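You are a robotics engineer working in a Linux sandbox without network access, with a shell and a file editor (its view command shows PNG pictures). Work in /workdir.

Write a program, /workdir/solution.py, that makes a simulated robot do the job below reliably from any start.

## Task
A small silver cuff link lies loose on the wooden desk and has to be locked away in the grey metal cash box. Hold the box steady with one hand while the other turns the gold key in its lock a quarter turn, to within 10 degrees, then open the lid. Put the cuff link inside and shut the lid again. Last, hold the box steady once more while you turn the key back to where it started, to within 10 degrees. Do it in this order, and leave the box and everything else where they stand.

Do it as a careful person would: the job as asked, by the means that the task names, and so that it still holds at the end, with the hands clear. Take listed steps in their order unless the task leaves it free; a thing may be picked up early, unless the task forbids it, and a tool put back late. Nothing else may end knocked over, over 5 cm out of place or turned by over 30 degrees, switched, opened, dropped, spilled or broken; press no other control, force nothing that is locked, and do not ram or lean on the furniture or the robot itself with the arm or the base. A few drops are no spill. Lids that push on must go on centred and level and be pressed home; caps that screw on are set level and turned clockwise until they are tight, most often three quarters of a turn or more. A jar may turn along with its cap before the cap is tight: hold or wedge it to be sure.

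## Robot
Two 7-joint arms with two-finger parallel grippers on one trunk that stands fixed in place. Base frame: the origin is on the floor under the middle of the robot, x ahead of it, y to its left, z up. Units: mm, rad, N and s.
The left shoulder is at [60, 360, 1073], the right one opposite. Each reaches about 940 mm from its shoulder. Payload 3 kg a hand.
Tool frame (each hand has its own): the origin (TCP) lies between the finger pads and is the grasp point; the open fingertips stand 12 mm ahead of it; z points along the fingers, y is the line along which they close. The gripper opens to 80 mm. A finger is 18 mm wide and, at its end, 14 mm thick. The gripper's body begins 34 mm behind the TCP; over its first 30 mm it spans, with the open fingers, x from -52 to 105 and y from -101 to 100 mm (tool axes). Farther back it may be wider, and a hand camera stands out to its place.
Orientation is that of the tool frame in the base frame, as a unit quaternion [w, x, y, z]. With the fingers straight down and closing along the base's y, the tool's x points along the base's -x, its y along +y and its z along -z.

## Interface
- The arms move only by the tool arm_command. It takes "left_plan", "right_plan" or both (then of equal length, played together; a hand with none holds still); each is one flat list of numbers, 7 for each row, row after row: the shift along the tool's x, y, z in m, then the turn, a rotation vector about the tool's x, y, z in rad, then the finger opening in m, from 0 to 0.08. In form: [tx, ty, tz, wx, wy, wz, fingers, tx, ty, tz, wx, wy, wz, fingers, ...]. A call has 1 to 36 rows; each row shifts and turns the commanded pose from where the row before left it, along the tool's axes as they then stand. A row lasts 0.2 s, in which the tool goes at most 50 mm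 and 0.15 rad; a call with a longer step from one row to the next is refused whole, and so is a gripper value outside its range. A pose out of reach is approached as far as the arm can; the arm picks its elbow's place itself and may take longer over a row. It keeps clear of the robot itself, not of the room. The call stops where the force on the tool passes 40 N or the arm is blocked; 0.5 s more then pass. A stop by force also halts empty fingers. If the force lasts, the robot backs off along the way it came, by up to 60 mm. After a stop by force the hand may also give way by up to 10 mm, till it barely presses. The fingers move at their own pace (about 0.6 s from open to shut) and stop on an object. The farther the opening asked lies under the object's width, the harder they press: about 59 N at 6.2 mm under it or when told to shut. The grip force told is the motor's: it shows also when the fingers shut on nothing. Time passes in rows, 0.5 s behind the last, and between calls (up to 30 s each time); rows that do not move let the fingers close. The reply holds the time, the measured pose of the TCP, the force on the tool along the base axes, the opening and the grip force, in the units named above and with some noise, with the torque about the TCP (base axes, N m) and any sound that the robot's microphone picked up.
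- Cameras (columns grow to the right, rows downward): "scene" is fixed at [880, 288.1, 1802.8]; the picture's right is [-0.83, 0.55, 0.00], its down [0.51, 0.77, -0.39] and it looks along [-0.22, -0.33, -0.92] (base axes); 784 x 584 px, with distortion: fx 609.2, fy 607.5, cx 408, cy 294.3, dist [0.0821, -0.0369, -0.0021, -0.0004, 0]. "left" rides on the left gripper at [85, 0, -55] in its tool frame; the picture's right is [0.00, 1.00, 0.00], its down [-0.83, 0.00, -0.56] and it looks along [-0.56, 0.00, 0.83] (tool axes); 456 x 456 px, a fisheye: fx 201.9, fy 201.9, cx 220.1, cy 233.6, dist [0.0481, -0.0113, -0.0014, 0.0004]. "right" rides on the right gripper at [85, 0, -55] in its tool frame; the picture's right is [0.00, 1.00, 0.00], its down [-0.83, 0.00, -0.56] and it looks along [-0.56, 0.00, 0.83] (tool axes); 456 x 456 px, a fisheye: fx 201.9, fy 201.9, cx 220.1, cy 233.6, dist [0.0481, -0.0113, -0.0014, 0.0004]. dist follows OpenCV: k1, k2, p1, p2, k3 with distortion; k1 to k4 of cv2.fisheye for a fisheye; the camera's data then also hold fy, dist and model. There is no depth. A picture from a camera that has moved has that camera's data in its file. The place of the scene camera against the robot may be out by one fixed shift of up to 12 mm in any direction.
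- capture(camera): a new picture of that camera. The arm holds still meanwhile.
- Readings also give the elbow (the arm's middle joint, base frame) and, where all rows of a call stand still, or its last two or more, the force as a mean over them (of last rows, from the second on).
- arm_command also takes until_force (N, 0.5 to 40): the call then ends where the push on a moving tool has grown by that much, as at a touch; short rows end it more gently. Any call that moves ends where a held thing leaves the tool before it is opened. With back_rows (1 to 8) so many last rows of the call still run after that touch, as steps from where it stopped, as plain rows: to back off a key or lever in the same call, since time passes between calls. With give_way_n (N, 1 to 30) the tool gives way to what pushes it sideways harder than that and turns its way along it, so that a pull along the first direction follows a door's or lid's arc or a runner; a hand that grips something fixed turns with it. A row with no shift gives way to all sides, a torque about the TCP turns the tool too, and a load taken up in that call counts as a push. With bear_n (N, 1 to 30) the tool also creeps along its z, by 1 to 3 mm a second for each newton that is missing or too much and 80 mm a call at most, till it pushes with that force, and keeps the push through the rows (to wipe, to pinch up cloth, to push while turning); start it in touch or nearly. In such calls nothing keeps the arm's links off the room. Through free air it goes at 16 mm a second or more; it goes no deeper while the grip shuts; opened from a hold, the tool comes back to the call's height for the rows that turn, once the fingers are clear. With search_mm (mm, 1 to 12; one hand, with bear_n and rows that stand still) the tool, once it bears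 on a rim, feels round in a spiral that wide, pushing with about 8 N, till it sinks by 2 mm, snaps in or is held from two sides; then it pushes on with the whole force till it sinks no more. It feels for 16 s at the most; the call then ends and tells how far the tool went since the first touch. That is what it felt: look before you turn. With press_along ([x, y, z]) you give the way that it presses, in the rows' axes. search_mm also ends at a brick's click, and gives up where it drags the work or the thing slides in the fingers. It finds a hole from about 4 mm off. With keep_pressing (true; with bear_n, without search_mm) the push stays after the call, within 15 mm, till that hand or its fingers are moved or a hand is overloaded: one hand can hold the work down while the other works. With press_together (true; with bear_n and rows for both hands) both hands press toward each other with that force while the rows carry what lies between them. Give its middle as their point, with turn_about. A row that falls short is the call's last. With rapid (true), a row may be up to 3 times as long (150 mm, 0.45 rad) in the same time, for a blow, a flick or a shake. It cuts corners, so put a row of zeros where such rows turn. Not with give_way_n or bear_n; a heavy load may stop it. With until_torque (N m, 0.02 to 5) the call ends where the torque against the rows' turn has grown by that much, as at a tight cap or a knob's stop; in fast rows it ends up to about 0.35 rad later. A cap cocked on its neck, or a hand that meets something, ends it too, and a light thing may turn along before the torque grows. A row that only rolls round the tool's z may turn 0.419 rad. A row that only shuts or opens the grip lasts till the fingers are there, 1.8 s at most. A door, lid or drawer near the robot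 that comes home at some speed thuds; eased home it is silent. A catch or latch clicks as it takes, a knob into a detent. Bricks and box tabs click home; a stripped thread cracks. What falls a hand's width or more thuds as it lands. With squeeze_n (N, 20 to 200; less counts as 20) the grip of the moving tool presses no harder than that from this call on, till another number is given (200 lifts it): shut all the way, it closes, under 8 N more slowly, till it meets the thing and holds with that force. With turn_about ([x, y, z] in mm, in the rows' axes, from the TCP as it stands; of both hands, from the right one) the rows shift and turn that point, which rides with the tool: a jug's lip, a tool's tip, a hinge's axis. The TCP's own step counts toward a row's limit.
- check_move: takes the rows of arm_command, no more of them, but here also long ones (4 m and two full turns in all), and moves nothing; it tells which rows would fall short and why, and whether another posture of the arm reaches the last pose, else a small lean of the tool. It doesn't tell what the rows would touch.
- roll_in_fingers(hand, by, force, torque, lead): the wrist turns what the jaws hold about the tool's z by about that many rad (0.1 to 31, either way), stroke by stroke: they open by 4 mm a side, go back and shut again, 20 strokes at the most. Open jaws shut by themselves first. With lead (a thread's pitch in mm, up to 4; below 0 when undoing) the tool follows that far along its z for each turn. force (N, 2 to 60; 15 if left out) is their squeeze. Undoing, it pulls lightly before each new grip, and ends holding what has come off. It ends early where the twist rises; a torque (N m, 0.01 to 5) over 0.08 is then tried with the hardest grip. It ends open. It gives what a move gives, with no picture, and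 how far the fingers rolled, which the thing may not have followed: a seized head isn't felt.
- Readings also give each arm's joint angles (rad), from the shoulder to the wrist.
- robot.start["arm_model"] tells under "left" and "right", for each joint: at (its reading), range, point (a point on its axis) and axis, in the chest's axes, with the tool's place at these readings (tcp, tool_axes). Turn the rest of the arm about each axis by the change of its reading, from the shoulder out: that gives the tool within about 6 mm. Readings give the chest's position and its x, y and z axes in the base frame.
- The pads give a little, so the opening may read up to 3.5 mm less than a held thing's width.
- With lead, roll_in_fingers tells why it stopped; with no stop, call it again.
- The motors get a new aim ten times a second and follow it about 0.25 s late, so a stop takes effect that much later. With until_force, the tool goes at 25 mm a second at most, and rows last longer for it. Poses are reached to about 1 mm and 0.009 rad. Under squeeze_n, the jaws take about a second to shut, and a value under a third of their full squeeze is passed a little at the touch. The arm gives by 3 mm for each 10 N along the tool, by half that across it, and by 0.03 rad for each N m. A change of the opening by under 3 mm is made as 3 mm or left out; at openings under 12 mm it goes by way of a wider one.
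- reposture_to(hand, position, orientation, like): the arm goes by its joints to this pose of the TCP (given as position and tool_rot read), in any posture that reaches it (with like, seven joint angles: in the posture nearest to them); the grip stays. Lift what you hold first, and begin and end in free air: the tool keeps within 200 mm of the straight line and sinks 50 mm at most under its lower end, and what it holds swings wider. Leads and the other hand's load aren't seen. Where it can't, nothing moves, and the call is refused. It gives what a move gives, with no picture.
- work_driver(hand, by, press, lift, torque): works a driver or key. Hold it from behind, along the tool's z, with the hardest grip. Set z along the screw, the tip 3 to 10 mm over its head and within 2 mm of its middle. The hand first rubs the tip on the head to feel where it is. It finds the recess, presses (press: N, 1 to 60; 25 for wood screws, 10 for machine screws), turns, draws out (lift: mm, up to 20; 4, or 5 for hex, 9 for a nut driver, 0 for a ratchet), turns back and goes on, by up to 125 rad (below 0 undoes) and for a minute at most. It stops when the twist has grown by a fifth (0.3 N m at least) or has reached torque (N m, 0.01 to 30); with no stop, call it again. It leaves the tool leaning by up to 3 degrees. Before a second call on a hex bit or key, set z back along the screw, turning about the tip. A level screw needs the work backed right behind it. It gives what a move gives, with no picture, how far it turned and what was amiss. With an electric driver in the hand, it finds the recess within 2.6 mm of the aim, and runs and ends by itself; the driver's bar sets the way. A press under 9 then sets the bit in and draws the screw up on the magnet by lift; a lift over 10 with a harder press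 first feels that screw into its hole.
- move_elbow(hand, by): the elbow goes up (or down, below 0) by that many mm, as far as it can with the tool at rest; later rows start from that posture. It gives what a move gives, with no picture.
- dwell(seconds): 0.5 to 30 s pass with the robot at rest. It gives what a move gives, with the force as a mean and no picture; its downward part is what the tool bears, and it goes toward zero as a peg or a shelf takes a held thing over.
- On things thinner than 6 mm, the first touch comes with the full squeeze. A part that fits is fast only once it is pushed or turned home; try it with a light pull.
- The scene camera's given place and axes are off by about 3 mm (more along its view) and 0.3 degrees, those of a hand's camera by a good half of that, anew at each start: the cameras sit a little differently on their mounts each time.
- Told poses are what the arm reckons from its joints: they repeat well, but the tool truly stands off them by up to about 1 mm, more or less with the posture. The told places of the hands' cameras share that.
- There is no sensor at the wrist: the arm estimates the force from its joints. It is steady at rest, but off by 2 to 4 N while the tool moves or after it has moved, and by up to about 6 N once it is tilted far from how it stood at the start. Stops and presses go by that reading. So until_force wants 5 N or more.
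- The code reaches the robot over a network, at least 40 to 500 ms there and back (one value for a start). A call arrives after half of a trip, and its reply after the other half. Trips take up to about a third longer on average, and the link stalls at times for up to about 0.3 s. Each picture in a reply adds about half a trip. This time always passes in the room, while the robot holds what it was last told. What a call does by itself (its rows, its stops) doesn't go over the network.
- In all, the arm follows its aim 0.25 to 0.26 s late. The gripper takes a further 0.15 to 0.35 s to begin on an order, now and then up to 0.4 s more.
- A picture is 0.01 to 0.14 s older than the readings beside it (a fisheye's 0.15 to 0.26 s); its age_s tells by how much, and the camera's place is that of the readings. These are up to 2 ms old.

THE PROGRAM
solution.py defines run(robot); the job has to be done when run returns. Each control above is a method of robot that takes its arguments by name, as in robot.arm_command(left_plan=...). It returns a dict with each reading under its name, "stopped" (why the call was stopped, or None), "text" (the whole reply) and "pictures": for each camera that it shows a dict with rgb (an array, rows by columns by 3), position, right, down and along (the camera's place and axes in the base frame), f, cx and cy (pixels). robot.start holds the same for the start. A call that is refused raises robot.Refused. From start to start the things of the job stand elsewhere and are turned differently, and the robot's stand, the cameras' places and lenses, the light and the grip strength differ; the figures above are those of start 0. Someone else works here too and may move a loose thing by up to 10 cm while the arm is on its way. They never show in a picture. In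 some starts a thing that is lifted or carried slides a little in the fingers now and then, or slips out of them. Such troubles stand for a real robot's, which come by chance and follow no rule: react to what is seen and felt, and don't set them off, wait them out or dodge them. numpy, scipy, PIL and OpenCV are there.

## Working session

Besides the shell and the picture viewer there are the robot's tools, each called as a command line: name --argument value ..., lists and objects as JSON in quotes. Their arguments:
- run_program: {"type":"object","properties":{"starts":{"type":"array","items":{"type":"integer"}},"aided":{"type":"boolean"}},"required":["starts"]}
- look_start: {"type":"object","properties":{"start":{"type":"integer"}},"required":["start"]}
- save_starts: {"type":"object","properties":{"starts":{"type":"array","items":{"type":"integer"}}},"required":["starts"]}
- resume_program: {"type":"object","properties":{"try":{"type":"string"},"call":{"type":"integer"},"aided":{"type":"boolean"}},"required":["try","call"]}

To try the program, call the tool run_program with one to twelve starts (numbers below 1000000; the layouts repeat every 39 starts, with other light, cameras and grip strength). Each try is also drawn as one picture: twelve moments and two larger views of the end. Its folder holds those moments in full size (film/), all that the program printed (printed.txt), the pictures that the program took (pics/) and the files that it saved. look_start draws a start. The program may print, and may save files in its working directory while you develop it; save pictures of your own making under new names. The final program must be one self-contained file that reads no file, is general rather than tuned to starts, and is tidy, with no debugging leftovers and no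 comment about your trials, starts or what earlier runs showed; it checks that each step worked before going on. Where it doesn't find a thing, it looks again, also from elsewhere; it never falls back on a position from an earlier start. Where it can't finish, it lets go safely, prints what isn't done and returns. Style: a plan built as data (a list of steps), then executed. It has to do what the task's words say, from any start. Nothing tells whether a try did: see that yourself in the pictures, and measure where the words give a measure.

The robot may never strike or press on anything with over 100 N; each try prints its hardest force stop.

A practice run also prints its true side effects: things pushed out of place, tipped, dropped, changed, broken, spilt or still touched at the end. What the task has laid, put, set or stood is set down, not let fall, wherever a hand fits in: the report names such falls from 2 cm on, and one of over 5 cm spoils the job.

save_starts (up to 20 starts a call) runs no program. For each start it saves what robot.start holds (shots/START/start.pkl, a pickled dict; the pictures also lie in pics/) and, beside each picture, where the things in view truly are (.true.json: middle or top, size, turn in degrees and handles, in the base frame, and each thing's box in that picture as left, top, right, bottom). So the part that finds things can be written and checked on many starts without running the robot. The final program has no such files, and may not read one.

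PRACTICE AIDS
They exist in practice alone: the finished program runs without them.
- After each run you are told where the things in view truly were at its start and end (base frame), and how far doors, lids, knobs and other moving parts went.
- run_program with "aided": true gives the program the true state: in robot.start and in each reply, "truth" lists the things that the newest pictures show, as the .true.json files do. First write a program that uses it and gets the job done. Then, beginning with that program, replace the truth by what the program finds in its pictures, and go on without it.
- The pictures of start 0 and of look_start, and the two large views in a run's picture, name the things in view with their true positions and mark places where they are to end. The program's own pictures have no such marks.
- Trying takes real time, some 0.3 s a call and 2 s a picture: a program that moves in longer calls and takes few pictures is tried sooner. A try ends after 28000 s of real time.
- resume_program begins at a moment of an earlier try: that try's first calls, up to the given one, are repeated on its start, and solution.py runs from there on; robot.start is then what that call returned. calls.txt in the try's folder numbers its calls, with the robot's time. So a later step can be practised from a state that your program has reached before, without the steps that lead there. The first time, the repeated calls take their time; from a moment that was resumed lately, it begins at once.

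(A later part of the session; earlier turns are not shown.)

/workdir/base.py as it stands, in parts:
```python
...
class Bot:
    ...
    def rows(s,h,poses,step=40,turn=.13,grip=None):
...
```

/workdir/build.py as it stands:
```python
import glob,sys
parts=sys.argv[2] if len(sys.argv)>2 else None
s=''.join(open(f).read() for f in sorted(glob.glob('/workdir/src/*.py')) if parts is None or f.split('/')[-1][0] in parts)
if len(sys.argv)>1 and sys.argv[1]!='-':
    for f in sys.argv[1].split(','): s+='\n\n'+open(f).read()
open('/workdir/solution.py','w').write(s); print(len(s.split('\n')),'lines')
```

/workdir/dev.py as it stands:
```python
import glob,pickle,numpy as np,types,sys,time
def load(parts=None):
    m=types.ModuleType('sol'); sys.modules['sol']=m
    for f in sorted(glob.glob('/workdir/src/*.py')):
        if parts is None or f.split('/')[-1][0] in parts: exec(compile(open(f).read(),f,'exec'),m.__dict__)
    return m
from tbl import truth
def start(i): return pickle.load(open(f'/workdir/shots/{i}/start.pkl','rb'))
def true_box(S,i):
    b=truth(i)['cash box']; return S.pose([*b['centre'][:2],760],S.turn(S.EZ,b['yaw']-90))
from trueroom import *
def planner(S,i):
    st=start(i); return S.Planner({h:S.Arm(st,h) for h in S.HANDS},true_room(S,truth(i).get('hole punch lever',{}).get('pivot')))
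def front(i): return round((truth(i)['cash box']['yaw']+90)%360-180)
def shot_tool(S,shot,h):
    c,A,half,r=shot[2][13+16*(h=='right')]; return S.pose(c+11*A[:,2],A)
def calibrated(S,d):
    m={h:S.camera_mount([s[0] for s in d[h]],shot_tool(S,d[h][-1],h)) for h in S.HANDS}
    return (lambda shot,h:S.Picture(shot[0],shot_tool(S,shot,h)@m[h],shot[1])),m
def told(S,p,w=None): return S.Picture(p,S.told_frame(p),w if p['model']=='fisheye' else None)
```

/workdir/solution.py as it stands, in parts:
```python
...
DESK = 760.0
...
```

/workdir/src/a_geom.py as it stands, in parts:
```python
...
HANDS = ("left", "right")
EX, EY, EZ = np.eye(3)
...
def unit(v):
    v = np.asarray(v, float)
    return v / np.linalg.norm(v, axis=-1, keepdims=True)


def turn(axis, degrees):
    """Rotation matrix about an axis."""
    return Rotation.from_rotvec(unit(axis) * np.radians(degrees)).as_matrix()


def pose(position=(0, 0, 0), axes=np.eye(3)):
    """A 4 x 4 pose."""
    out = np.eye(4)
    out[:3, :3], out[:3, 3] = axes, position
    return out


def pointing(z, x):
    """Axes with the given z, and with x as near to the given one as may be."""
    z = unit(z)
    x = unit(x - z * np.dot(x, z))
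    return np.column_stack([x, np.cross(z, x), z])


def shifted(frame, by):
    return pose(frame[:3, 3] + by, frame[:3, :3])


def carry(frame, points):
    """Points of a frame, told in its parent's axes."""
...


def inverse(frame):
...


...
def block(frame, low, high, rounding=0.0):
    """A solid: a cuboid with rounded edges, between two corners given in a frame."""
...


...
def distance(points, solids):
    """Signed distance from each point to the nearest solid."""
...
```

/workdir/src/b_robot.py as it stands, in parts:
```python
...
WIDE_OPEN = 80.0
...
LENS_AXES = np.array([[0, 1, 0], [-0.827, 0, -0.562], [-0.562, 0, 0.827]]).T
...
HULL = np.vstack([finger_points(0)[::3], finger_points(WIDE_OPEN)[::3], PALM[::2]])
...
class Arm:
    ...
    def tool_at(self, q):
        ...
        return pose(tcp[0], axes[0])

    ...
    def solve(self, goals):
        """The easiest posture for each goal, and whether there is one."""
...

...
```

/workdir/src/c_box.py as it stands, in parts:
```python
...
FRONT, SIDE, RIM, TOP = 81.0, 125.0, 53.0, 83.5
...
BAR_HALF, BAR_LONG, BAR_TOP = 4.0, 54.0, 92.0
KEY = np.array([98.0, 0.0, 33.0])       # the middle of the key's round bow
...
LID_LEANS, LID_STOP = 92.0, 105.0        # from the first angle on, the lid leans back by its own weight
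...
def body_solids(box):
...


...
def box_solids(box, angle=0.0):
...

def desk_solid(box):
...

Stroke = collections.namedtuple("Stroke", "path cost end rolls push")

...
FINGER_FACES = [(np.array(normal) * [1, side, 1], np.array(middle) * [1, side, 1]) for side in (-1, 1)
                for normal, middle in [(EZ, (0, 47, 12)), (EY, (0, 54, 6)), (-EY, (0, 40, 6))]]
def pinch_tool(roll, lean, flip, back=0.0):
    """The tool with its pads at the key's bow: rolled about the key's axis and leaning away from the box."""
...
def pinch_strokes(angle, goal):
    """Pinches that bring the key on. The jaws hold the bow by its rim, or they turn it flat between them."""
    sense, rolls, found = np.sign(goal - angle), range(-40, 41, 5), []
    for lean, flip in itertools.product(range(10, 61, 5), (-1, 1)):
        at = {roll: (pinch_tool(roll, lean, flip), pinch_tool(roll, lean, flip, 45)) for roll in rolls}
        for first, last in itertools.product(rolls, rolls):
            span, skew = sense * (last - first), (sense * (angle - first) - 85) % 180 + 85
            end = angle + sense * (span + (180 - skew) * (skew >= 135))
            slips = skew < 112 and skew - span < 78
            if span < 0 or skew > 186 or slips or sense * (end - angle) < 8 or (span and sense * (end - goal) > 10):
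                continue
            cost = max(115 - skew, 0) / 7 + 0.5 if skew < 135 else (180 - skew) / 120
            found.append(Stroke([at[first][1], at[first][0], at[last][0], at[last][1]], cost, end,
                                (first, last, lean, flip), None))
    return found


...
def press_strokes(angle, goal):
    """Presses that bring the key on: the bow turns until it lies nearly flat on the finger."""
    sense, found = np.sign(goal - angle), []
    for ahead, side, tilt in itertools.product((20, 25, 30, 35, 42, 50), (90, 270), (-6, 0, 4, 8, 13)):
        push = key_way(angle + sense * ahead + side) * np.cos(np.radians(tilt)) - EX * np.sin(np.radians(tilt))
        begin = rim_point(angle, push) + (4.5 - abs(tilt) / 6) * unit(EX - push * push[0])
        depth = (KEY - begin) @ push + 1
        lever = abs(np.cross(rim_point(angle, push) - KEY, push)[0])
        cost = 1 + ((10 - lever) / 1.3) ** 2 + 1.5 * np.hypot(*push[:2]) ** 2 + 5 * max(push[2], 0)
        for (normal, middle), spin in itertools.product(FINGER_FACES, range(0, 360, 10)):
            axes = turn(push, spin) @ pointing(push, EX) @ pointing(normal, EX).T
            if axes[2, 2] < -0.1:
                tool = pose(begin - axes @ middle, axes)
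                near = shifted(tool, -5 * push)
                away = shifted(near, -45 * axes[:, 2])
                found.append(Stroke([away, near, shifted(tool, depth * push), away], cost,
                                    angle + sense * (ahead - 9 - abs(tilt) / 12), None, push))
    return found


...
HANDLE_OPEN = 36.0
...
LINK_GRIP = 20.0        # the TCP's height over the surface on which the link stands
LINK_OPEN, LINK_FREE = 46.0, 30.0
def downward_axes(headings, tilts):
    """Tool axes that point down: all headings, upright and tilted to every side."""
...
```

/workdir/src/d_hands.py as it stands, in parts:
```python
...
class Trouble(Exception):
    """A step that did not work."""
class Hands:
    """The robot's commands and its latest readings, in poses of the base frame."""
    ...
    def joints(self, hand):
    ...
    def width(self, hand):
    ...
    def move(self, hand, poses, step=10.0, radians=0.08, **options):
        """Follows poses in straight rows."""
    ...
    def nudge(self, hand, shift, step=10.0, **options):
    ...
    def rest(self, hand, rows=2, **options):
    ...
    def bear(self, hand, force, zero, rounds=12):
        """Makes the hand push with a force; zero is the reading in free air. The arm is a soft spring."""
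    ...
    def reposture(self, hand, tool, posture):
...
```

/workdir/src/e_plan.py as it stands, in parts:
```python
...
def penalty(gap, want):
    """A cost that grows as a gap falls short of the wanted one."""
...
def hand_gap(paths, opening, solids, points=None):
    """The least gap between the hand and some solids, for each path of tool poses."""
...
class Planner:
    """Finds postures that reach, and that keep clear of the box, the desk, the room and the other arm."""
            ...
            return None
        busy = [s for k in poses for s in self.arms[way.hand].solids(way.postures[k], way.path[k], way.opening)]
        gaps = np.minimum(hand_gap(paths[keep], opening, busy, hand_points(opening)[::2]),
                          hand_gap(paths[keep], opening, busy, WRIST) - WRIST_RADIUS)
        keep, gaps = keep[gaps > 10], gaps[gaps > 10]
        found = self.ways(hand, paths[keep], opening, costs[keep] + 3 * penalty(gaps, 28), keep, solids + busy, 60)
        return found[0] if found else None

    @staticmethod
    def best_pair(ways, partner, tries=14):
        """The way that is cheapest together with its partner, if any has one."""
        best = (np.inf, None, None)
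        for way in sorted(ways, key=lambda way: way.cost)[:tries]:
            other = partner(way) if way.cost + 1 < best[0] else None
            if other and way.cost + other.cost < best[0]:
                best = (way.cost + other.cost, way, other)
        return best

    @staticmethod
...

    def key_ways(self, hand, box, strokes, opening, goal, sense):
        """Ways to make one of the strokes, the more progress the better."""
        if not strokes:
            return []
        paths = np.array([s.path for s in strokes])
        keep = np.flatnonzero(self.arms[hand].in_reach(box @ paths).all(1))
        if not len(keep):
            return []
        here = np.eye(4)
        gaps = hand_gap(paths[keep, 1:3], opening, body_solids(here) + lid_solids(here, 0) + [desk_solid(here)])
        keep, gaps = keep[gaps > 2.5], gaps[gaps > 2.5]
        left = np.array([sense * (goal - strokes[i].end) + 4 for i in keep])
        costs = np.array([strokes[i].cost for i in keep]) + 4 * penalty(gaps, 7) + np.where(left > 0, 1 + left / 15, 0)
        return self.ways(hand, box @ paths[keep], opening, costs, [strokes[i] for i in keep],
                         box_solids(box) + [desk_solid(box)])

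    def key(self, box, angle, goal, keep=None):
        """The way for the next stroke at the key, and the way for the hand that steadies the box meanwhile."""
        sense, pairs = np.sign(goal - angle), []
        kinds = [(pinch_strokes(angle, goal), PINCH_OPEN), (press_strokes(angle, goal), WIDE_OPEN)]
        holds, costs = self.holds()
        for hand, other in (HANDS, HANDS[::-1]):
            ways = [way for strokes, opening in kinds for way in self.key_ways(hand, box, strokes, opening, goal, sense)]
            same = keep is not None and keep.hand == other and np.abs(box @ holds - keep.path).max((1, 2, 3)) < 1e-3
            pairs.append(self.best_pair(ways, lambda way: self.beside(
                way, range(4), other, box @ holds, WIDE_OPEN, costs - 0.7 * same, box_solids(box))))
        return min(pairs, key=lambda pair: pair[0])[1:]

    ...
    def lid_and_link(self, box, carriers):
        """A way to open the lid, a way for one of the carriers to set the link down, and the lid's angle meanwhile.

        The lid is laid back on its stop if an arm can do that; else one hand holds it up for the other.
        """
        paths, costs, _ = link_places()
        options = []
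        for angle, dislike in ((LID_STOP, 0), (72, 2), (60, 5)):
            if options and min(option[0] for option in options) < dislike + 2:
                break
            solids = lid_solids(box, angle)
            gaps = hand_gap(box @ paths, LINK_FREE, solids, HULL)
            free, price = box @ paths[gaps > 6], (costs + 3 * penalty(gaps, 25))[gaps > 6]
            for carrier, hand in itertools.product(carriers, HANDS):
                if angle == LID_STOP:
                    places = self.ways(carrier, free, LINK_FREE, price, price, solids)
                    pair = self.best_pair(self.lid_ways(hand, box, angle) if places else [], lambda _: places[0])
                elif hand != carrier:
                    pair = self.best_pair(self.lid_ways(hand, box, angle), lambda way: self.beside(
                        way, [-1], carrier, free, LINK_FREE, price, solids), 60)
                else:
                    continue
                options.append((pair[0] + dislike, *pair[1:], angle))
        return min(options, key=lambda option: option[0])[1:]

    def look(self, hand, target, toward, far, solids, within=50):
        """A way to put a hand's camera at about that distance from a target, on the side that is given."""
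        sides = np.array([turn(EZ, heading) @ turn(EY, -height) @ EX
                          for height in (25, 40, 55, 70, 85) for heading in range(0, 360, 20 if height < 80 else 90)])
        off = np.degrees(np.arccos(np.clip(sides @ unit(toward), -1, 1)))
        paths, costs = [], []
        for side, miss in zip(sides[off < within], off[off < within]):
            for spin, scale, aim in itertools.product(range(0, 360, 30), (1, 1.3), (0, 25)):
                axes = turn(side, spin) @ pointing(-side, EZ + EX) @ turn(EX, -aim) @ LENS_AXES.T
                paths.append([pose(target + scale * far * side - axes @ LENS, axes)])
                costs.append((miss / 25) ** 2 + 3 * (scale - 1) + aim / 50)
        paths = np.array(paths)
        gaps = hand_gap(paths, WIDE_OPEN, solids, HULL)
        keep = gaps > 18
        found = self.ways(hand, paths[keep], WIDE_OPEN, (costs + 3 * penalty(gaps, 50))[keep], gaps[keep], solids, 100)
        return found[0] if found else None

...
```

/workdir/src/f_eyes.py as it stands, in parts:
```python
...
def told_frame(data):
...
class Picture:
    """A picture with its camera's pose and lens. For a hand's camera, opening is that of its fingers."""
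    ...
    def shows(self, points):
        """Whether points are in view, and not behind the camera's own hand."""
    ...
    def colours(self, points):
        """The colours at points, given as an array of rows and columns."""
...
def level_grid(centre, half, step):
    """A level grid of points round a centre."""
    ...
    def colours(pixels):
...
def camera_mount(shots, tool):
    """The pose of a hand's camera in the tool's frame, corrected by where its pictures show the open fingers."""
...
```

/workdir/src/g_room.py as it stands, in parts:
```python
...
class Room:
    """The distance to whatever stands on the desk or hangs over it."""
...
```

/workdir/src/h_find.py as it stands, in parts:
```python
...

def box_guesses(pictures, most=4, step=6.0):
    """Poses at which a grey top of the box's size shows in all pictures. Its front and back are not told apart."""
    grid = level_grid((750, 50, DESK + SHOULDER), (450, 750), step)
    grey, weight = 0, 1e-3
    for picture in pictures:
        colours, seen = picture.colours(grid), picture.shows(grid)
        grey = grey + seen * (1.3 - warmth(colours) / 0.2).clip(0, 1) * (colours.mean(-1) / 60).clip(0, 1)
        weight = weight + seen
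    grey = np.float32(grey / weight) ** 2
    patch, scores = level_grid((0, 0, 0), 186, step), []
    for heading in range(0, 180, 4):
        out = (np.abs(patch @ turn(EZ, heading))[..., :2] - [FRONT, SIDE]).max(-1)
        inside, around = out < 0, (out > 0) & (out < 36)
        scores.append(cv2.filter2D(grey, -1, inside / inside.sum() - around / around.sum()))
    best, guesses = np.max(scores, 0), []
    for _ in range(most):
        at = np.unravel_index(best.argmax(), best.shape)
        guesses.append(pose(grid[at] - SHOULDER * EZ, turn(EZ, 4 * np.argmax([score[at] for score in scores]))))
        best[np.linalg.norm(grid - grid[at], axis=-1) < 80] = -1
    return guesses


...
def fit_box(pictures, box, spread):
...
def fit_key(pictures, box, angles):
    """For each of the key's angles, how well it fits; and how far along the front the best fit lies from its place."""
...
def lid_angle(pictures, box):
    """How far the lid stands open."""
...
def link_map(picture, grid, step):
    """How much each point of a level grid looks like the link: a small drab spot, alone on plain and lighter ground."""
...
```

```bash
cd /workdir; python3 - <<'E'
s=open('src/c_box.py').read()
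s=s.replace('''Stroke = collections.namedtuple("Stroke", "path cost end rolls push")''','''Stroke = collections.namedtuple("Stroke", "kind path cost end rolls push")''')
s=s.replace('''            found.append(Stroke([at[first][1], at[first][0], at[last][0], at[last][1]], cost, end,
                                (first, last, lean, flip), None))''','''            found.append(Stroke("rim" if skew < 135 else "flat", [at[first][1], at[first][0], at[last][0], at[last][1]],
                                cost, end, (first, last, lean, flip), None))''')
s=s.replace('''        for (normal, middle), spin in itertools.product(FINGER_FACES, range(0, 360, 10)):
''','''        for face, spin in itertools.product(range(len(FINGER_FACES)), range(0, 360, 10)):
            normal, middle = FINGER_FACES[face]
''')
s=s.replace('''Stroke([away, near, shifted(tool, depth * push), away], cost,''','''Stroke((face % 3, side), [away, near, shifted(tool, depth * push), away], cost,''')
open('src/c_box.py','w').write(s)

s=open('src/e_plan.py').read()
s=s.replace('''    def key_ways(self, hand, box, strokes, opening, goal, sense):
        """Ways to make one of the strokes, the more progress the better."""''','''    def key_ways(self, hand, box, strokes, opening, goal, sense, failed):
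        """Ways to make one of the strokes: the more progress the better, and rather not of a kind that has failed."""''')
s=s.replace('''        costs = np.array([strokes[i].cost for i in keep]) + 4 * penalty(gaps, 7) + np.where(left > 0, 1 + left / 15, 0)
''','''        costs = np.array([strokes[i].cost + 2 * failed.count(strokes[i].kind) for i in keep])
        costs += 4 * penalty(gaps, 7) + np.where(left > 0, 1 + left / 15, 0)
''')
s=s.replace("def key(self, box, angle, goal, keep=None):","def key(self, box, angle, goal, keep=None, failed=()):")
s=s.replace('''            ways = [way for strokes, opening in kinds for way in self.key_ways(hand, box, strokes, opening, goal, sense)]
            same = keep is not None and keep.hand == other and np.abs(box @ holds - keep.path).max((1, 2, 3)) < 1e-3
''','''            ways = [way for kind in kinds for way in self.key_ways(hand, box, *kind, goal, sense, failed)]
            same = keep is not None and keep.hand == other and np.arange(len(holds)) == keep.detail
''')
s=s.replace('''    @staticmethod
    def holds():''','''    @staticmethod
    @functools.cache
    def holds():''')
s=s.replace('''    def look(self, hand, target''','''    def carry_link(self, place, spot, box, solids):
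        """A way to take the link from a spot and bring it to its place: short, low, and straight if the lid allows."""
        above, share = place.path[0], np.linspace(0, 1, 13)
        first, last = spot + (LINK_GRIP + 14) * EZ, above[:3, 3]
        corners = [carry(box, turn(EZ, heading) @ EX * far) for heading in range(0, 360, 20) for far in (230, 300)]
        tracks = []
        for corner, rise, top in itertools.product([(first + last) / 2, *corners], (0, 0.25, 0.5, 0.7), (0, 80, 170)):
            ends = np.array([first, corner, last])[:, :2]
            run = np.cumsum([0, *np.linalg.norm(np.diff(ends, axis=0), axis=1)])
            height = np.interp(share, (rise, rise + 0.2, 0.92, 1), (first[2], last[2] + top, last[2] + top, last[2]))
            track = np.column_stack([np.interp(share * run[2], run, line) for line in ends.T] + [height])
            tracks.append((track, (run[2] + 3 * (run[2] - np.linalg.norm(ends[2] - ends[0]))) / 300
                           + (height - first[2]).mean() / 40))
        options = []
        for axes in downward_axes(range(0, 360, 30), (18,)):
            spin = Rotation.from_matrix(axes.T @ above[:3, :3]).as_rotvec()
            grip = pose(spot + LINK_GRIP * EZ, axes)
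            if hand_gap(grip[None, None], LINK_OPEN, solids + [desk_solid(box)])[0] > 2.5:
                turns = axes @ Rotation.from_rotvec(spin * (1.3 * share).clip(0, 1)[:, None]).as_matrix()
                options += [(cost + np.linalg.norm(spin) + 20 * (1 + axes[2, 2]), grip, turns, track)
                            for track, cost in tracks]
        options.sort(key=lambda option: option[0])
        cloud = np.vstack([HULL, [(0, 0, LINK_GRIP)]])
        for begin in range(0, min(len(options), 12000), 600):
            batch = options[begin:begin + 600]
            paths = np.array([[shifted(grip, 55 * EZ), grip, *map(pose, track, turns), place.path[1]]
                              for _, grip, turns, track in batch])
            gaps = hand_gap(paths[:, 3:-2], LINK_OPEN, solids, cloud)
            costs = np.array([option[0] for option in batch]) + 3 * penalty(gaps, 20)
            found = self.ways(place.hand, paths[gaps > 8], LINK_OPEN, costs[gaps > 8], gaps[gaps > 8], solids, 60)
            if found:
                return found[0]
        return None

    def look(self, hand, target''')
open('src/e_plan.py','w').write(s)

s=open('src/h_find.py').read()
s+='''

def link_spots(pictures, centre, half, step, free):
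    """Places round a centre, on its level, that look like the link in the pictures: (likeness, place), the best first."""
    grid = level_grid(centre + 5 * EZ, np.add(half, 30), step)
    maps, seen = [], []
    for picture in pictures:
        slack = 2 * int((4 if picture.fisheye else 8) / step) + 1
        likeness = link_map(picture, grid, step)
        maps.append(0.8 * ndimage.maximum_filter(likeness, slack) + 0.2 * likeness)
        seen.append(picture.shows(grid))
    views = np.sum(seen, 0)
    likeness = np.prod(np.where(seen, maps, 1), 0) ** (1 / np.maximum(views, 1))
    likeness *= (views >= min(2, len(pictures))) * free(grid) * (np.abs(grid - centre)[..., :2] <= half).all(-1)
    spots = []
    while len(spots) < 5 and likeness.max() > 0.04:
        at = np.unravel_index(likeness.argmax(), likeness.shape)
        spots.append((likeness[at], grid[at] - 5 * EZ))
        likeness[np.linalg.norm(grid - grid[at], axis=-1) < 30] = 0
    return spots
'''
open('src/h_find.py','w').write(s)
E
cat > src/i_job.py <<'E'


# ---------------------------------------------------------------- the job

LOCKED, UNLOCKED = 0.0, 90.0
OTHER = dict(zip(HANDS, HANDS[::-1]))
OUTWARD = {"left": 1, "right": -1}


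class Worker:
    """What is known of the desk, and the ways of getting about and looking that all steps use."""

    def __init__(self, robot):
        self.robot, self.hands = robot, Hands(robot)
        self.planner = Planner(self.hands.arms, lambda points: np.full(points.shape[:-1], 1e3))
        self.mounts, self.scene_shift = {}, np.zeros(3)
        self.box, self.lid = None, 0.0

    def solids(self, hand):
        """What a hand has to keep clear of, besides the room."""
        things = [] if self.box is None else box_solids(self.box, self.lid) + [desk_solid(self.box)]
        return things + self.hands.solids(OTHER[hand])

    def go(self, hand, poses, step=8.0, **options):
        stop = self.hands.move(hand, poses, step, **options)
        if stop:
            raise Trouble(f"the {hand} hand was stopped: {stop}")

    def travel(self, hand, tool, posture=None):
        """Goes through free air to a pose."""
        arm = self.hands.arms[hand]
        posture = arm.solve(tool[None])[0][0] if posture is None else posture
        route = self.planner.route(hand, self.hands.joints(hand), posture, self.solids(hand))
        if route is None:
            raise Trouble(f"there is no free way for the {hand} arm")
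        stages = [q for a, b in zip(route, route[1:]) for q in np.linspace(a, b, int(np.abs(b - a).max()) + 2)[1:]]
        for q, there in zip(stages, [arm.tool_at(q) for q in stages[:-1]] + [tool]):
            stop = self.hands.reposture(hand, there, q)
            if stop:
                raise Trouble(f"the {hand} arm was stopped on its way: {stop}")

    def approach(self, way):
        if abs(self.hands.asked[way.hand] - way.opening) > 1:
            self.hands.grip(way.hand, way.opening)
        self.travel(way.hand, way.path[0], way.postures[0])

    def park(self, *hands):
        for hand in hands:
            home = pose((400, 330 * OUTWARD[hand], 1150), pointing(-EZ, -EX))
            if np.linalg.norm(self.hands.tool(hand)[:3, 3] - home[:3, 3]) > 10:
                self.travel(hand, home)

    def shot(self, hand):
        self.hands.rest(hand, 1)
        return self.robot.capture(camera=hand)["pictures"][hand]

    def picture(self, hand):
        data = self.shot(hand)
        return Picture(data, self.hands.tool(hand) @ self.mounts[hand], self.hands.width(hand))

    def scene(self):
        data = self.robot.capture(camera="scene")["pictures"]["scene"]
        return Picture(data, shifted(told_frame(data), self.scene_shift))

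    def look(self, hands, target, toward, far):
        """A picture of a target from about the given side and distance, by the hand that gets there best, or None."""
        ways = [self.planner.look(hand, target, toward, far, self.solids(hand)) for hand in hands]
        for way in sorted(filter(None, ways), key=lambda way: way.cost):
            self.park(*(hand for hand in hands if hand != way.hand))
            self.approach(way)
            return self.picture(way.hand)
        return None


class Job(Worker):
    """The steps. Each checks its own work, and raises Trouble where that fails."""

    def __init__(self, robot):
        super().__init__(robot)
        self.key, self.spots = LOCKED, []
        self.hold = self.free_force = None       # the way of the hand that steadies the box, and its reading in free air
        self.swing = self.place = None           # the ways to swing the lid and to set the link down

    # -------- looking round

    def survey(self):
        """Draws both hands back, and takes five pictures with each, to find the box and what is in the way."""
        hands, points, views = self.hands, [], []
        axes = turn(EY, -40) @ pointing(-EZ, -EX)
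        right, down, _ = (axes @ LENS_AXES).T
        stands = {hand: pose((430, 235 * OUTWARD[hand], 1190), axes) for hand in HANDS}
        for hand in HANDS:
            hands.grip(hand, WIDE_OPEN)
            self.travel(hand, stands[hand])
        for hand in HANDS:
            shots, tools = [], []
            for by in (right, down, -right, -down, 0 * down):
                self.go(hand, [shifted(stands[hand], 65 * by)], 40)
                shots.append(self.shot(hand))
                tools.append(hands.tool(hand))
            self.mounts[hand] = camera_mount(shots, tools[-1])
            pictures = [Picture(data, tool @ self.mounts[hand], WIDE_OPEN) for data, tool in zip(shots, tools)]
            found = stereo_points(pictures[-1:] + pictures[:-1])
            points.append(found[distance(found, hands.solids(OTHER[hand])) > 50])
            views.append(pictures[-1])
        scene = self.scene()
        fits = [fit_box(views, guess, 12) for guess in box_guesses(views + [scene], 2)]
        self.box = fits[int(fits[1][1] > fits[0][1] + 0.08)][0]
        self.scene_shift += (self.box - fit_box([scene], self.box, 14)[0])[:3, 3]
        points = np.vstack(points)
        outline = [block(self.box, (-FRONT - 12, -SIDE, 0), (FRONT + 12, SIDE, BAR_TOP))]
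        self.planner.room = Room(points[distance(points, outline) > 22])
        scene.frame = shifted(scene.frame, self.scene_shift)
        self.spots = self.desk_spots(views + [scene])

    def desk_spots(self, pictures):
        return [spot for _, spot in link_spots(pictures, np.array([750, 100, DESK]), (300, 650), 2.5, self.bare)]

    def bare(self, points):
        return (distance(points, body_solids(self.box)) > 10) & (self.planner.room(points) > 12)

    def find_front(self):
        """Looks at the box's long sides, the nearer first, for the key."""
        self.park(*HANDS)
        half_turn = pose(axes=turn(EZ, 180))
        if self.box[:3, 0] @ self.box[:3, 3] > 0:
            self.box = self.box @ half_turn
        for _ in range(2):
            if self.read_key(HANDS) is not None:
                return
            self.box = self.box @ half_turn
        raise Trouble("no key is to be seen on the box")

    def read_key(self, hands, sides=(0,)):
        """Looks at the box's front, corrects the box's pose, and tells the key's angle, or None if no key shows."""
        pictures = [self.look(hands, carry(self.box, KEY), self.box[:3, :3] @ (1, side, 1.1), 165) for side in sides]
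        pictures = list(filter(None, pictures))
        box, fit = fit_box(pictures, self.box, 9)
        if fit > 0.38:
            self.box = box
        angles = np.arange(-4, 95, 2.0)
        scores, aside = fit_key(pictures, self.box, angles)
        self.last = (pictures, fit, scores, aside)
        if scores.max() < 0.42:
            return None
        self.box = self.box @ pose(0.7 * aside * EY)
        return float(np.clip(angles[scores.argmax()], LOCKED, UNLOCKED))

    # -------- the key

    def steady(self, way):
        """Sets a hand's open fingertips on the lid."""
        hands, hand = self.hands, way.hand
        self.approach(way)
        self.go(hand, [shifted(way.path[1], 8 * EZ)], 10)
        self.hold, self.free_force = way, hands.force(hand)
        hands.nudge(hand, -16 * EZ, 2, until_force=6)
        pressed = hands.bear(hand, -15 * EZ, self.free_force, 4)
        if not -10 < (hands.tool(hand) - way.path[1])[2, 3] < 4:
            raise Trouble("the shut lid is not where the hand feels for it")

    def release(self):
        if self.hold:
            way, self.hold = self.hold, None
            self.hands.bear(way.hand, -4 * EZ, self.free_force)
            self.hands.nudge(way.hand, 15 * EZ, 5)
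            self.hands.move(way.hand, [way.path[0]])

    def pinch(self, way):
        hands, hand = self.hands, way.hand
        first, last, lean, flip = way.detail.rolls
        hands.bear(self.hold.hand, -18 * EZ, self.free_force)
        self.go(hand, [way.path[1] @ pose(-6 * EZ)], 6)
        self.go(hand, [way.path[1]], 3)
        hands.grip(hand, 0)
        hands.rest(hand)
        if first != last:
            rolls = np.linspace(first, last, abs(last - first) // 5 + 1)[1:]
            hands.move(hand, [self.box @ pinch_tool(roll, lean, flip) for roll in rolls], 5)
        hands.grip(hand, way.opening)
        self.go(hand, [way.path[3]], 6)

    def press(self, way, sense):
        """Presses harder and harder, dragging the rim along a little, till the finger has gone the whole way."""
        hands, hand = self.hands, way.hand
        push, aim = self.box[:3, :3] @ way.detail.push, self.box[:3, :3] @ turn(EX, 15 * sense) @ way.detail.push
        hands.bear(self.hold.hand, -30 * EZ - 9 * aim * [1, 1, 0], self.free_force)
        self.go(hand, [way.path[1] @ pose(-6 * EZ)], 6)
        self.go(hand, [way.path[1], shifted(way.path[1], 2 * push)], 3)
        zero = hands.force(hand)
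        most = 37.5 + min(zero @ aim, 0)
        for _ in range(20):
            force = zero - hands.force(hand)
            if force @ aim > most - 3 or (hands.tool(hand) - way.path[2])[:3, 3] @ push > 4:
                break
            missing = aim * min(max(force @ aim, 0) + 7, most) - force
            if hands.nudge(hand, 0.38 * missing / max(1, np.linalg.norm(missing) / 9), 2.5):
                break
        hands.bear(hand, 0 * EZ, zero, 6)
        hands.nudge(hand, -3 * push, 3)
        self.go(hand, [way.path[3]], 6)

    def turn_key(self, goal):
        """Stroke after stroke, with the other hand on the lid, till the key is seen to stand at the goal."""
        failed = []
        for _ in range(14):
            if abs(self.key - goal) <= 5:
                self.release()
                return self.park(*HANDS)
            sense = np.sign(goal - self.key)
            way, hold = self.planner.key(self.box, self.key, goal, self.hold, failed)
            if way is None:
                raise Trouble("no arm reaches the key")
            if not self.hold or (self.hold.hand, self.hold.detail) != (hold.hand, hold.detail):
                self.release()
                self.park(way.hand)
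                self.steady(hold)
            self.approach(way)
            if way.detail.push is None:
                self.pinch(way)
            else:
                self.press(way, sense)
            before, seen = self.key, self.read_key([way.hand], (-0.6, 0.6))
            self.key = float(np.clip(way.detail.end, LOCKED, UNLOCKED)) if seen is None else seen
            if sense * (self.key - before) < 6:
                failed.append(way.detail.kind)
        raise Trouble("the key does not turn far enough")

    # -------- the lid

    def seen_lid(self, hands):
        target = carry(self.box, (-30, 0, 100))
        toward = self.box[:3, 0] * 0.3 - unit(self.box[:3, 3] * [1, 1, 0]) + EZ
        pictures = list(filter(None, [self.look(hands, target, toward, 330), self.scene()]))
        self.last = pictures
        return lid_angle(pictures, self.box)

    def take_handle(self, hand):
        if not 4 < self.hands.grip(hand, 0) < 13:
            self.hands.grip(hand, HANDLE_OPEN)
            raise Trouble("the fingers missed the lid's handle")

    def open_lid(self):
        """Lays the lid back on its stop, or holds it up where no arm can do that."""
        hands = self.hands
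        carriers = [hand for hand in HANDS if self.planner.reaches(hand, self.spots[0])]
        way, self.place, angle = self.planner.lid_and_link(self.box, carriers)
        if way is None:
            raise Trouble("the arms do not reach both the lid and the inside of the box")
        self.approach(way)
        self.go(way.hand, [way.path[1] @ pose(-8 * EZ)], 6)
        self.go(way.hand, [way.path[1]], 3)
        if way.detail.pinched:
            self.take_handle(way.hand)
        self.swing, self.lid = way, angle
        self.go(way.hand, way.path[2:-1])
        if angle == LID_STOP:
            hands.grip(way.hand, way.opening)
            self.go(way.hand, [way.path[-1]], 4)
            self.park(OTHER[self.place.hand])
        if self.seen_lid([self.place.hand]) < angle - 20:
            self.shut_lid()
            raise Trouble("the lid did not come up")

    def shut_lid(self):
        """Goes back along the way that opened the lid."""
        way = self.swing
        self.park(OTHER[way.hand])
        if self.lid == LID_STOP:
            self.approach(way._replace(path=way.path[::-1], postures=way.postures[::-1]))
            self.go(way.hand, [way.path[-2]], 4)
            if way.detail.pinched:
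                self.take_handle(way.hand)
        self.hands.move(way.hand, way.path[-3:0:-1], 6)
        self.hands.grip(way.hand, way.opening)
        self.swing, self.lid = None, 0.0
        self.go(way.hand, [way.path[0]], 6)
        if self.seen_lid([way.hand]) > 6:
            raise Trouble("the lid is not shut")
        self.park(way.hand)

    # -------- the cuff link

    def near_spot(self, hand, guess, half, pictures):
        """Where the link lies near a guess, by these pictures and one more from a little aside, or None."""
        tool = self.hands.tool(hand)
        self.go(hand, [shifted(tool, 30 * unit(np.cross(tool[:3, 0], EZ)) + 10 * EZ)], 20)
        pictures = pictures + [self.picture(hand)]
        spots = link_spots(pictures, guess, half, 1.0, self.bare)
        self.last = (pictures, spots)
        return spots[0][1] if spots and spots[0][0] > 0.1 else None

    def find_link(self, hand):
        """Looks closely at each likely spot; if the link is at none, looks over the whole desk again."""
        for _ in range(2):
            for guess in self.spots[:4]:
                picture = self.look([hand], guess, EZ - 0.3 * unit(guess * [1, 1, 0]), 200)
                spot = self.near_spot(hand, guess, 130, [picture]) if picture else None
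                if spot is not None:
                    return spot
            self.park(hand)
            self.spots = self.desk_spots([self.picture(hand), self.scene()])
        raise Trouble("the cuff link is not to be seen")

    def put_link(self):
        """Takes the link by its bar, and sets it down on the box's floor."""
        hands, hand = self.hands, self.place.hand
        spot = self.find_link(hand)
        self.spots = [spot]
        way = self.planner.carry_link(self.place, spot, self.box, self.solids(hand)[:-17] + self.solids(hand)[-16:])
        if way is None:
            raise Trouble("the arm does not reach the cuff link")
        self.approach(way)
        self.go(hand, [shifted(way.path[1], 25 * EZ)], 10)
        there = link_spots([self.picture(hand)], spot, 10, 1.0, self.bare)
        if not there or there[0][0] < 0.06:
            self.go(hand, [way.path[0]])
            raise Trouble("the cuff link has gone from its place")
        self.go(hand, [way.path[1]], 5)
        hands.grip(hand, 0)
        hands.rest(hand)
        if not 1 < hands.width(hand) < 30:
            raise Trouble("the fingers missed the cuff link")
        stop = hands.move(hand, [*way.path[2:-1], shifted(way.path[-1], 12 * EZ)], 12)
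        if stop or hands.width(hand) < 1:
            self.spots = [hands.tool(hand)[:3, 3] * [1, 1, 0] + DESK * EZ]
            raise Trouble("the cuff link has slipped from the fingers")
        hands.move(hand, [shifted(way.path[-1], -EZ)], 3, until_force=7)
        hands.grip(hand, LINK_FREE)
        self.go(hand, [way.path[-2]])

    # -------- the end

    def back_off(self):
        """Lets go of the box and the key, and draws the hands back from whatever they are at."""
        self.release()
        for hand in HANDS:
            holds_lid = self.swing is not None and self.swing.hand == hand and self.lid < LID_STOP
            tool = self.hands.tool(hand)
            if not holds_lid and tool[2, 3] < DESK + 260:
                self.hands.grip(hand, max(self.hands.asked[hand], LINK_FREE))
                self.hands.move(hand, [tool @ pose(-45 * EZ)], 6)

    def clear_hands(self):
        self.park(*HANDS)


Step = collections.namedtuple("Step", "what action arguments tries")

PLAN = [
    Step("find the cash box", Job.survey, (), 2),
    Step("find the key", Job.find_front, (), 2),
    Step("turn the key a quarter turn", Job.turn_key, (UNLOCKED,), 3),
    Step("open the lid", Job.open_lid, (), 3),
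    Step("put the cuff link in the box", Job.put_link, (), 6),
    Step("shut the lid", Job.shut_lid, (), 3),
    Step("turn the key back", Job.turn_key, (LOCKED,), 3),
    Step("clear the hands", Job.clear_hands, (), 2),
]


def attempt(job, step):
    for _ in range(step.tries):
        try:
            step.action(job, *step.arguments)
            return True
        except (Trouble, job.robot.Refused) as trouble:
            print(f"Trying to {step.what}: {trouble}")
            job.back_off()
    return False


def run(robot):
    job = Job(robot)
    for done, step in enumerate(PLAN):
        if not attempt(job, step):
            print("Not done:", "; ".join(step.what for step in PLAN[done:]))
            return
    print("The cuff link is locked away.")
E
python3 - <<'E'
s=open('/workdir/src/e_plan.py').read()
s=s.replace('''    def carry_link(''','''    def reaches(self, hand, spot):
        paths = np.array([[pose(spot + LINK_GRIP * EZ, axes)] for axes in downward_axes(range(0, 360, 45), (18,))])
        return bool(self.ways(hand, paths, LINK_OPEN, np.zeros(len(paths)), paths, []))

    def carry_link(''')
open('/workdir/src/e_plan.py','w').write(s)
E
cat > log.py <<'E'
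import pickle,time
def T(now): return {t['name']:t for t in now.get('truth',[])}
LOG={'pics':[],'keys':[],'lids':[],'links':[]}; TR={}
def tr(job):
    TR.update(T(job.hands.now)); return TR
def tbox(job):
    b=tr(job).get('cash box'); return None if b is None else pose([*b['centre'][:2],760],turn(EZ,b['yaw']-90))
def berr(job):
    t=tbox(job)
    if t is None: return ''
    m=inverse(t)@job.box; return f"({m[0,3]:.0f},{m[1,3]:.0f},{np.degrees(np.arctan2(m[1,0],m[0,0])):.0f})"
def tv(job,n): return tr(job).get(n,{}).get('now')
def pk(P): return dict(P.__dict__,rgb=np.uint8(P.rgb))
def say(*a): print(*a,end=' | ')
def wrap(cls,name,after=None,before=None):
    f=getattr(cls,name)
    def g(s,*a,**k):
        if before: before(s,*a)
        r=f(s,*a,**k)
        if after: after(s,r,*a)
        return r
    setattr(cls,name,g)
def sname(k):
    d=k.detail
    if d.push is None: return f'{k.hand[0]}P{d.rolls[0]}>{d.rolls[1]}l{d.rolls[2]}{"io"[d.rolls[3]>0]}={d.end:.0f}'
    return f'{k.hand[0]}{"EOI"[d.kind[0]]}{np.degrees(np.arctan2(d.push[1],d.push[2]))%360:.0f}t{-np.degrees(np.arcsin(d.push[0])):.0f}={d.end:.0f}'
def a_key(s,r,*a):
    s.hands.rest('left',1); pics,fit,scores,aside=s.last; LOG['keys'].append(dict(pics=[pk(p) for p in pics],box=s.box,tbox=tbox(s),key=tv(s,'cash box key')))
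    say(f"key {r if r is None else round(r)}/{tv(s,'cash box key')} f{fit:.2f} s{scores.max():.2f}",berr(s))
def a_lid(s,r,*a):
    s.hands.rest('left',1); LOG['lids'].append(dict(pics=[pk(p) for p in s.last],box=s.box,lid=tv(s,'cash box lid'))); say(f"lid {r}/{tv(s,'cash box lid')}")
def lerr(s,p):
    c=tr(s).get('cuff link',{}).get('centre'); return None if p is None else np.round(p[:2]-(c[:2] if c else 0)).astype(int).tolist()
def a_near(s,r,*a):
    s.hands.rest('left',1); pics,spots=s.last; LOG['links'].append(dict(pics=[pk(p) for p in pics],box=s.box,guess=a[1],true=tr(s).get('cuff link'))); say('link',lerr(s,r),[round(float(x[0]),2) for x in spots[:2]])
wrap(Job,'read_key',a_key); wrap(Job,'seen_lid',a_lid); wrap(Job,'near_spot',a_near)
wrap(Job,'pinch',before=lambda s,w:say(sname(w))); wrap(Job,'press',before=lambda s,w,_:say(sname(w)))
wrap(Job,'steady',before=lambda s,w:say('hold'))
wrap(Hands,'grip',lambda s,r,h,o:o==0 and say(f'w{r:.1f}'))
_sp=stereo_points
def stereo_points(p):
    LOG['pics'].append([pk(x) for x in p]); return _sp(p)
_room=Room.__init__
def _ri(s,p): LOG['points']=np.float32(p); _room(s,p)
Room.__init__=_ri
wrap(Job,'desk_spots',lambda s,r,p:(LOG.setdefault('desk',[]).append([pk(x) for x in p]),say('spots',[lerr(s,x) for x in r[:2]],berr(s))))
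wrap(Planner,'lid_and_link',lambda s,r,*a:r[0] and say(f"{r[0].hand[0]}{'H' if r[0].detail.pinched else 'T'}{r[2]:.0f} c{r[0].cost:.1f} place {r[1].hand[0]}{r[1].cost:.1f}"))
wrap(Planner,'carry_link',lambda s,r,*a:r and say(f"carry c{r.cost:.1f} top {r.path[:,2,3].max()-760:.0f} minx {r.path[:,0,3].min():.0f}"))
_att=attempt
def attempt(job,step):
    LOG['job']={k:v for k,v in job.__dict__.items() if k in ('box','mounts','scene_shift','key','lid')}; LOG['truth']=dict(TR)
    try: return _att(job,step) if step.what not in SKIP else False
    finally: print(f"[{job.hands.now['t']:.0f}s]"); pickle.dump(LOG,open('log.pkl','wb'))
SKIP=[]
E
python3 build.py log.py && python3 -c "import solution"
```

```text
1490 lines
```

run_program --starts '[0,4]' --aided true

```text
start 0: the program ran to its end; ended at 775 s after 535 calls; force stops 0; side effects: none; picture: runs/024_start0/film.png
truly, at the start (base frame, mm): cash box middle [793.0, 6.0, 786.0], turned -151.0 degrees; cash box key middle [746.0, 91.0, 793.0], turned to 0.0 degrees (shut 0.0, open 90.0); cash box lid middle [792.0, 8.0, 836.0], turned to -0.0 degrees (shut 0.0, open 105.0); cuff link middle [663.0, 377.0, 768.0], turned -128.0 degrees
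truly, at the end (base frame, mm): cash box middle [794.0, 6.0, 787.0], turned -151.0 degrees; cash box key middle [746.0, 91.0, 793.0], turned to 0.0 degrees (shut 0.0, open 90.0); cash box lid middle [793.0, 8.0, 836.0], turned to -0.0 degrees (shut 0.0, open 105.0); hole punch lever middle [685.0, -280.0, 818.0], turned to -0.0 degrees (shut 0.0, open 16.0)
truly, parts that move: cash box key turns from 0 (shut) to 90 (open) degrees: 0 at the start, 0 to 90 on the way, 0 at the end; cash box lid turns from 0 (shut) to 105 (open) degrees: -0 at the start, -0 to 105 on the way, -0 at the end; hole punch lever turns from 0 (shut) to 16 (open) degrees: -0 at the start, -0 to -0 on the way, -0 at the end; old cards drawer slides from 0 (shut) to 150 (open) mm: 0 at the start, 0 to 0 on the way, 0 at the end; spare drawer slides from 0 (shut) to 150 (open) mm: 0 at the start, 0 to 0 on the way, 0 at the end; blocks drawer slides from 0 (shut) to 150 (open) mm: 0 at the start, 0 to 0 on the way, 0 at the end; thread drawer slides from 0 (shut) to 150 (open) mm: 0 at the start, 0 to 0 on the way, 0 at the end; stamps drawer slides from 0 (shut) to 150 (open) mm: 0 at the start, 0 to 0 on the way, 0 at the end
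spots [[-3, -4], [-180, -460]] (-0,-0,0) | [31s]
key 2/0.0 f0.53 s0.52 (-1,1,0) | [50s]
hold | lP-5>25l30i=25 | w2.9 | key 22/22.4 f0.51 s0.53 (-1,0,1) | hold | lP20>30l35o=30 | w2.3 | key 24/29.7 f0.48 s0.52 (-2,-1,1) | lO134t4=35 | key 24/35.5 f0.49 s0.53 (-2,-0,1) | hold | lE144t8=44 | key 40/42.8 f0.51 s0.46 (-1,0,1) | lE155t8=55 | key 50/53.2 f0.52 s0.51 (-1,0,-0) | lE165t8=65 | key 64/63.1 f0.51 s0.45 (-1,-0,-0) | lE179t4=80 | key 84/83.6 f0.51 s0.50 (-1,0,-0) | hold | lP-30>-20l35o=94 | w20.2 | key 88/90.0 f0.49 s0.48 (-2,-0,-0) | [584s]
rH105 c1.4 place l0.2 | w7.6 | lid 105.0/105.0 | [621s]
link [-9, -2] [0.2, 0.1] | carry c2.1 top 93 minx 654 | w17.2 | [657s]
w7.8 | lid 0.0/-0.0 | [700s]
hold | lP25>-25l35o=38 | w19.7 | key 0/0.0 f0.48 s0.53 (-2,-1,1) | [775s]
[775s]
The cuff link is locked away.

start 4: the program crashed; ended at 626 s after 412 calls; force stops 0; side effects: none; picture: runs/024_start4/film.png
truly, at the start (base frame, mm): cash box middle [707.0, 129.0, 787.0], turned -81.0 degrees; cash box key middle [611.0, 114.0, 793.0], turned to 0.0 degrees (shut 0.0, open 90.0); cash box lid middle [705.0, 129.0, 837.0], turned to -0.0 degrees (shut 0.0, open 105.0); cuff link middle [625.0, 313.0, 768.0], turned -122.0 degrees; hole punch lever middle [685.0, -280.0, 818.0], turned to -0.0 degrees (shut 0.0, open 16.0); hole punch middle [695.0, -280.0, 779.0], turned -90.0 degrees
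truly, at the end (base frame, mm): cash box middle [714.0, 140.0, 787.0], turned -90.0 degrees; cash box key middle [616.0, 141.0, 794.0], turned to 90.0 degrees (shut 0.0, open 90.0); cash box lid middle [844.0, 140.0, 895.0], turned to 105.0 degrees (shut 0.0, open 105.0); cuff link middle [710.0, 130.0, 773.0], turned -73.0 degrees; invoice card middle [760.0, 345.0, 760.0], turned -86.0 degrees; hole punch lever middle [685.0, -280.0, 818.0], turned to -0.0 degrees (shut 0.0, open 16.0); ink pad middle [920.0, 220.0, 767.0], turned -90.0 degrees
truly, parts that move: cash box key turns from 0 (shut) to 90 (open) degrees: 0 at the start, 0 to 90 on the way, 90 at the end; cash box lid turns from 0 (shut) to 105 (open) degrees: -0 at the start, -0 to 105 on the way, 105 at the end; hole punch lever turns from 0 (shut) to 16 (open) degrees: -0 at the start, -0 to -0 on the way, -0 at the end; top drawer slides from 0 (shut) to 315 (open) mm: 0 at the start, 0 to 0 on the way, 0 at the end; buttons drawer slides from 0 (shut) to 150 (open) mm: 0 at the start, 0 to 0 on the way, 0 at the end; thread drawer slides from 0 (shut) to 150 (open) mm: 0 at the start, 0 to 0 on the way, 0 at the end; pins drawer slides from 0 (shut) to 150 (open) mm: 0 at the start, 0 to 0 on the way, 0 at the end; old cards drawer slides from 0 (shut) to 150 (open) mm: 0 at the start, 0 to 0 on the way, 0 at the end
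spots [[0, 0], [328, -143]] (-1,-1,180) | [31s]
key 0/0.0 f0.54 s0.53 (-0,-1,-0) | [50s]
hold | rP0>30l20i=30 | w2.2 | key 30/29.7 f0.56 s0.57 (-1,-0,-0) | hold | rO145t4=46 | key 56/59.4 f0.56 s0.55 (-1,0,0) | hold | Trying to turn the key a quarter turn: there is no free way for the left arm
hold | Trying to turn the key a quarter turn: there is no free way for the left arm
hold | lE171t8=71 | key 74/75.3 f0.52 s0.49 (-3,1,-0) | hold | rP-30>-10l35o=94 | w21.0 | key 90/90.0 f0.53 s0.54 (-1,-0,-0) | [428s]
lT105 c1.5 place l0.0 | lid 102.0/105.0 | [464s]
link [-37, -8] [0.14, 0.13] | carry c2.4 top 93 minx 588 | w0.0 | Trying to put the cuff link in the box: the fingers missed the cuff link
link [-38, 54] [0.18, 0.14] | carry c2.3 top 93 minx 587 | w0.0 | Trying to put the cuff link in the box: the fingers missed the cuff link
link [-35, 86] [0.22, 0.14] | carry c2.3 top 93 minx 590 | w0.0 | Trying to put the cuff link in the box: the fingers missed the cuff link
link [-33, 112] [0.2, 0.16] | carry c2.1 top 93 minx 592 | w0.0 | Trying to put the cuff link in the box: the fingers missed the cuff link
link [1, 0] [0.23, 0.2] | carry c2.9 top 93 minx 626 | w16.6 | [586s]
lid 102.0/105.0 | Trying to shut the lid: the lid is not shut
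[626s]
Traceback (most recent call last):
  File "solution.py", line 1430, in run
    if not attempt(job, step):
           ~~~~~~~^^^^^^^^^^^
  File "solution.py", line 1487, in attempt
    try: return _att(job,step) if step.what not in SKIP else False
                ~~~~^^^^^^^^^^
  File "solution.py", line 1419, in attempt
    step.action(job, *step.arguments)
    ~~~~~~~~~~~^^^^^^^^^^^^^^^^^^^^^^
  File "solution.py", line 1322, in shut_lid
    self.park(OTHER[way.hand])
                    ^^^^^^^^
AttributeError: 'NoneType' object has no attribute 'hand'
```

```bash
cd /workdir
cat >> dev.py <<'E'
def unpk(S,d):
    P=S.Picture.__new__(S.Picture); P.__dict__.update(d); P.rgb=np.float32(P.rgb); return P
def log(r): return pickle.load(open(f'/workdir/runs/{r}/log.pkl','rb'))
E
cat > v_l2.py <<'E'
from dev import *
import cv2
S=load(); rows=[]
for r in sys.argv[1:]:
  for e in log(r)['links'][:2]:
    pics=[unpk(S,p) for p in e['pics']]; g=S.level_grid(e['guess']+[0,0,5],160,1.); row=[]
    for P in pics: row.append(np.uint8(P.colours(g).clip(0,255))*P.shows(g)[...,None])
    for P in pics: row.append(np.uint8(np.dstack([S.link_map(P,g,1.)*600]*3).clip(0,255)))
    rows.append(np.hstack(row))
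cv2.imwrite('v/a.png',np.vstack(rows)[...,::-1])
E
python3 v_l2.py 024_start0 024_start4; tail -42 runs/024_start4/calls.txt | tr '\n' ';'; ls runs/024_start4/film
```

```text
371 548.6 s arm_command;372 550.2 s arm_command;373 552.4 s arm_command;374 554.7 s arm_command;375 556.4 s reposture_to;376 557.1 s arm_command;377 557.2 s capture;378 558.3 s arm_command;379 559.1 s arm_command;380 559.1 s capture;381 560.7 s arm_command;382 562.9 s arm_command;383 564.6 s reposture_to;384 566.1 s reposture_to;385 567.4 s arm_command;386 568.1 s arm_command;387 568.2 s capture;388 570.1 s arm_command;389 571.9 s arm_command;390 572.9 s arm_command;391 580.0 s arm_command;392 582.0 s arm_command;393 583.3 s arm_command;394 585.7 s arm_command;395 587.3 s arm_command;396 589.4 s reposture_to;397 591.1 s reposture_to;398 593.0 s reposture_to;399 596.1 s arm_command;400 603.9 s arm_command;401 608.9 s arm_command;402 610.1 s arm_command;403 612.3 s arm_command;404 614.6 s reposture_to;405 616.6 s reposture_to;406 618.5 s reposture_to;407 620.4 s reposture_to;408 622.1 s reposture_to;409 622.9 s arm_command;410 623.0 s capture;411 623.1 s capture;412 625.5 s arm_command;00_0s.png
01_27s.png
02_68s.png
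03_94s.png
04_120s.png
05_151s.png
06_215s.png
07_273s.png
08_338s.png
09_419s.png
10_570s.png
11_626s.png
```

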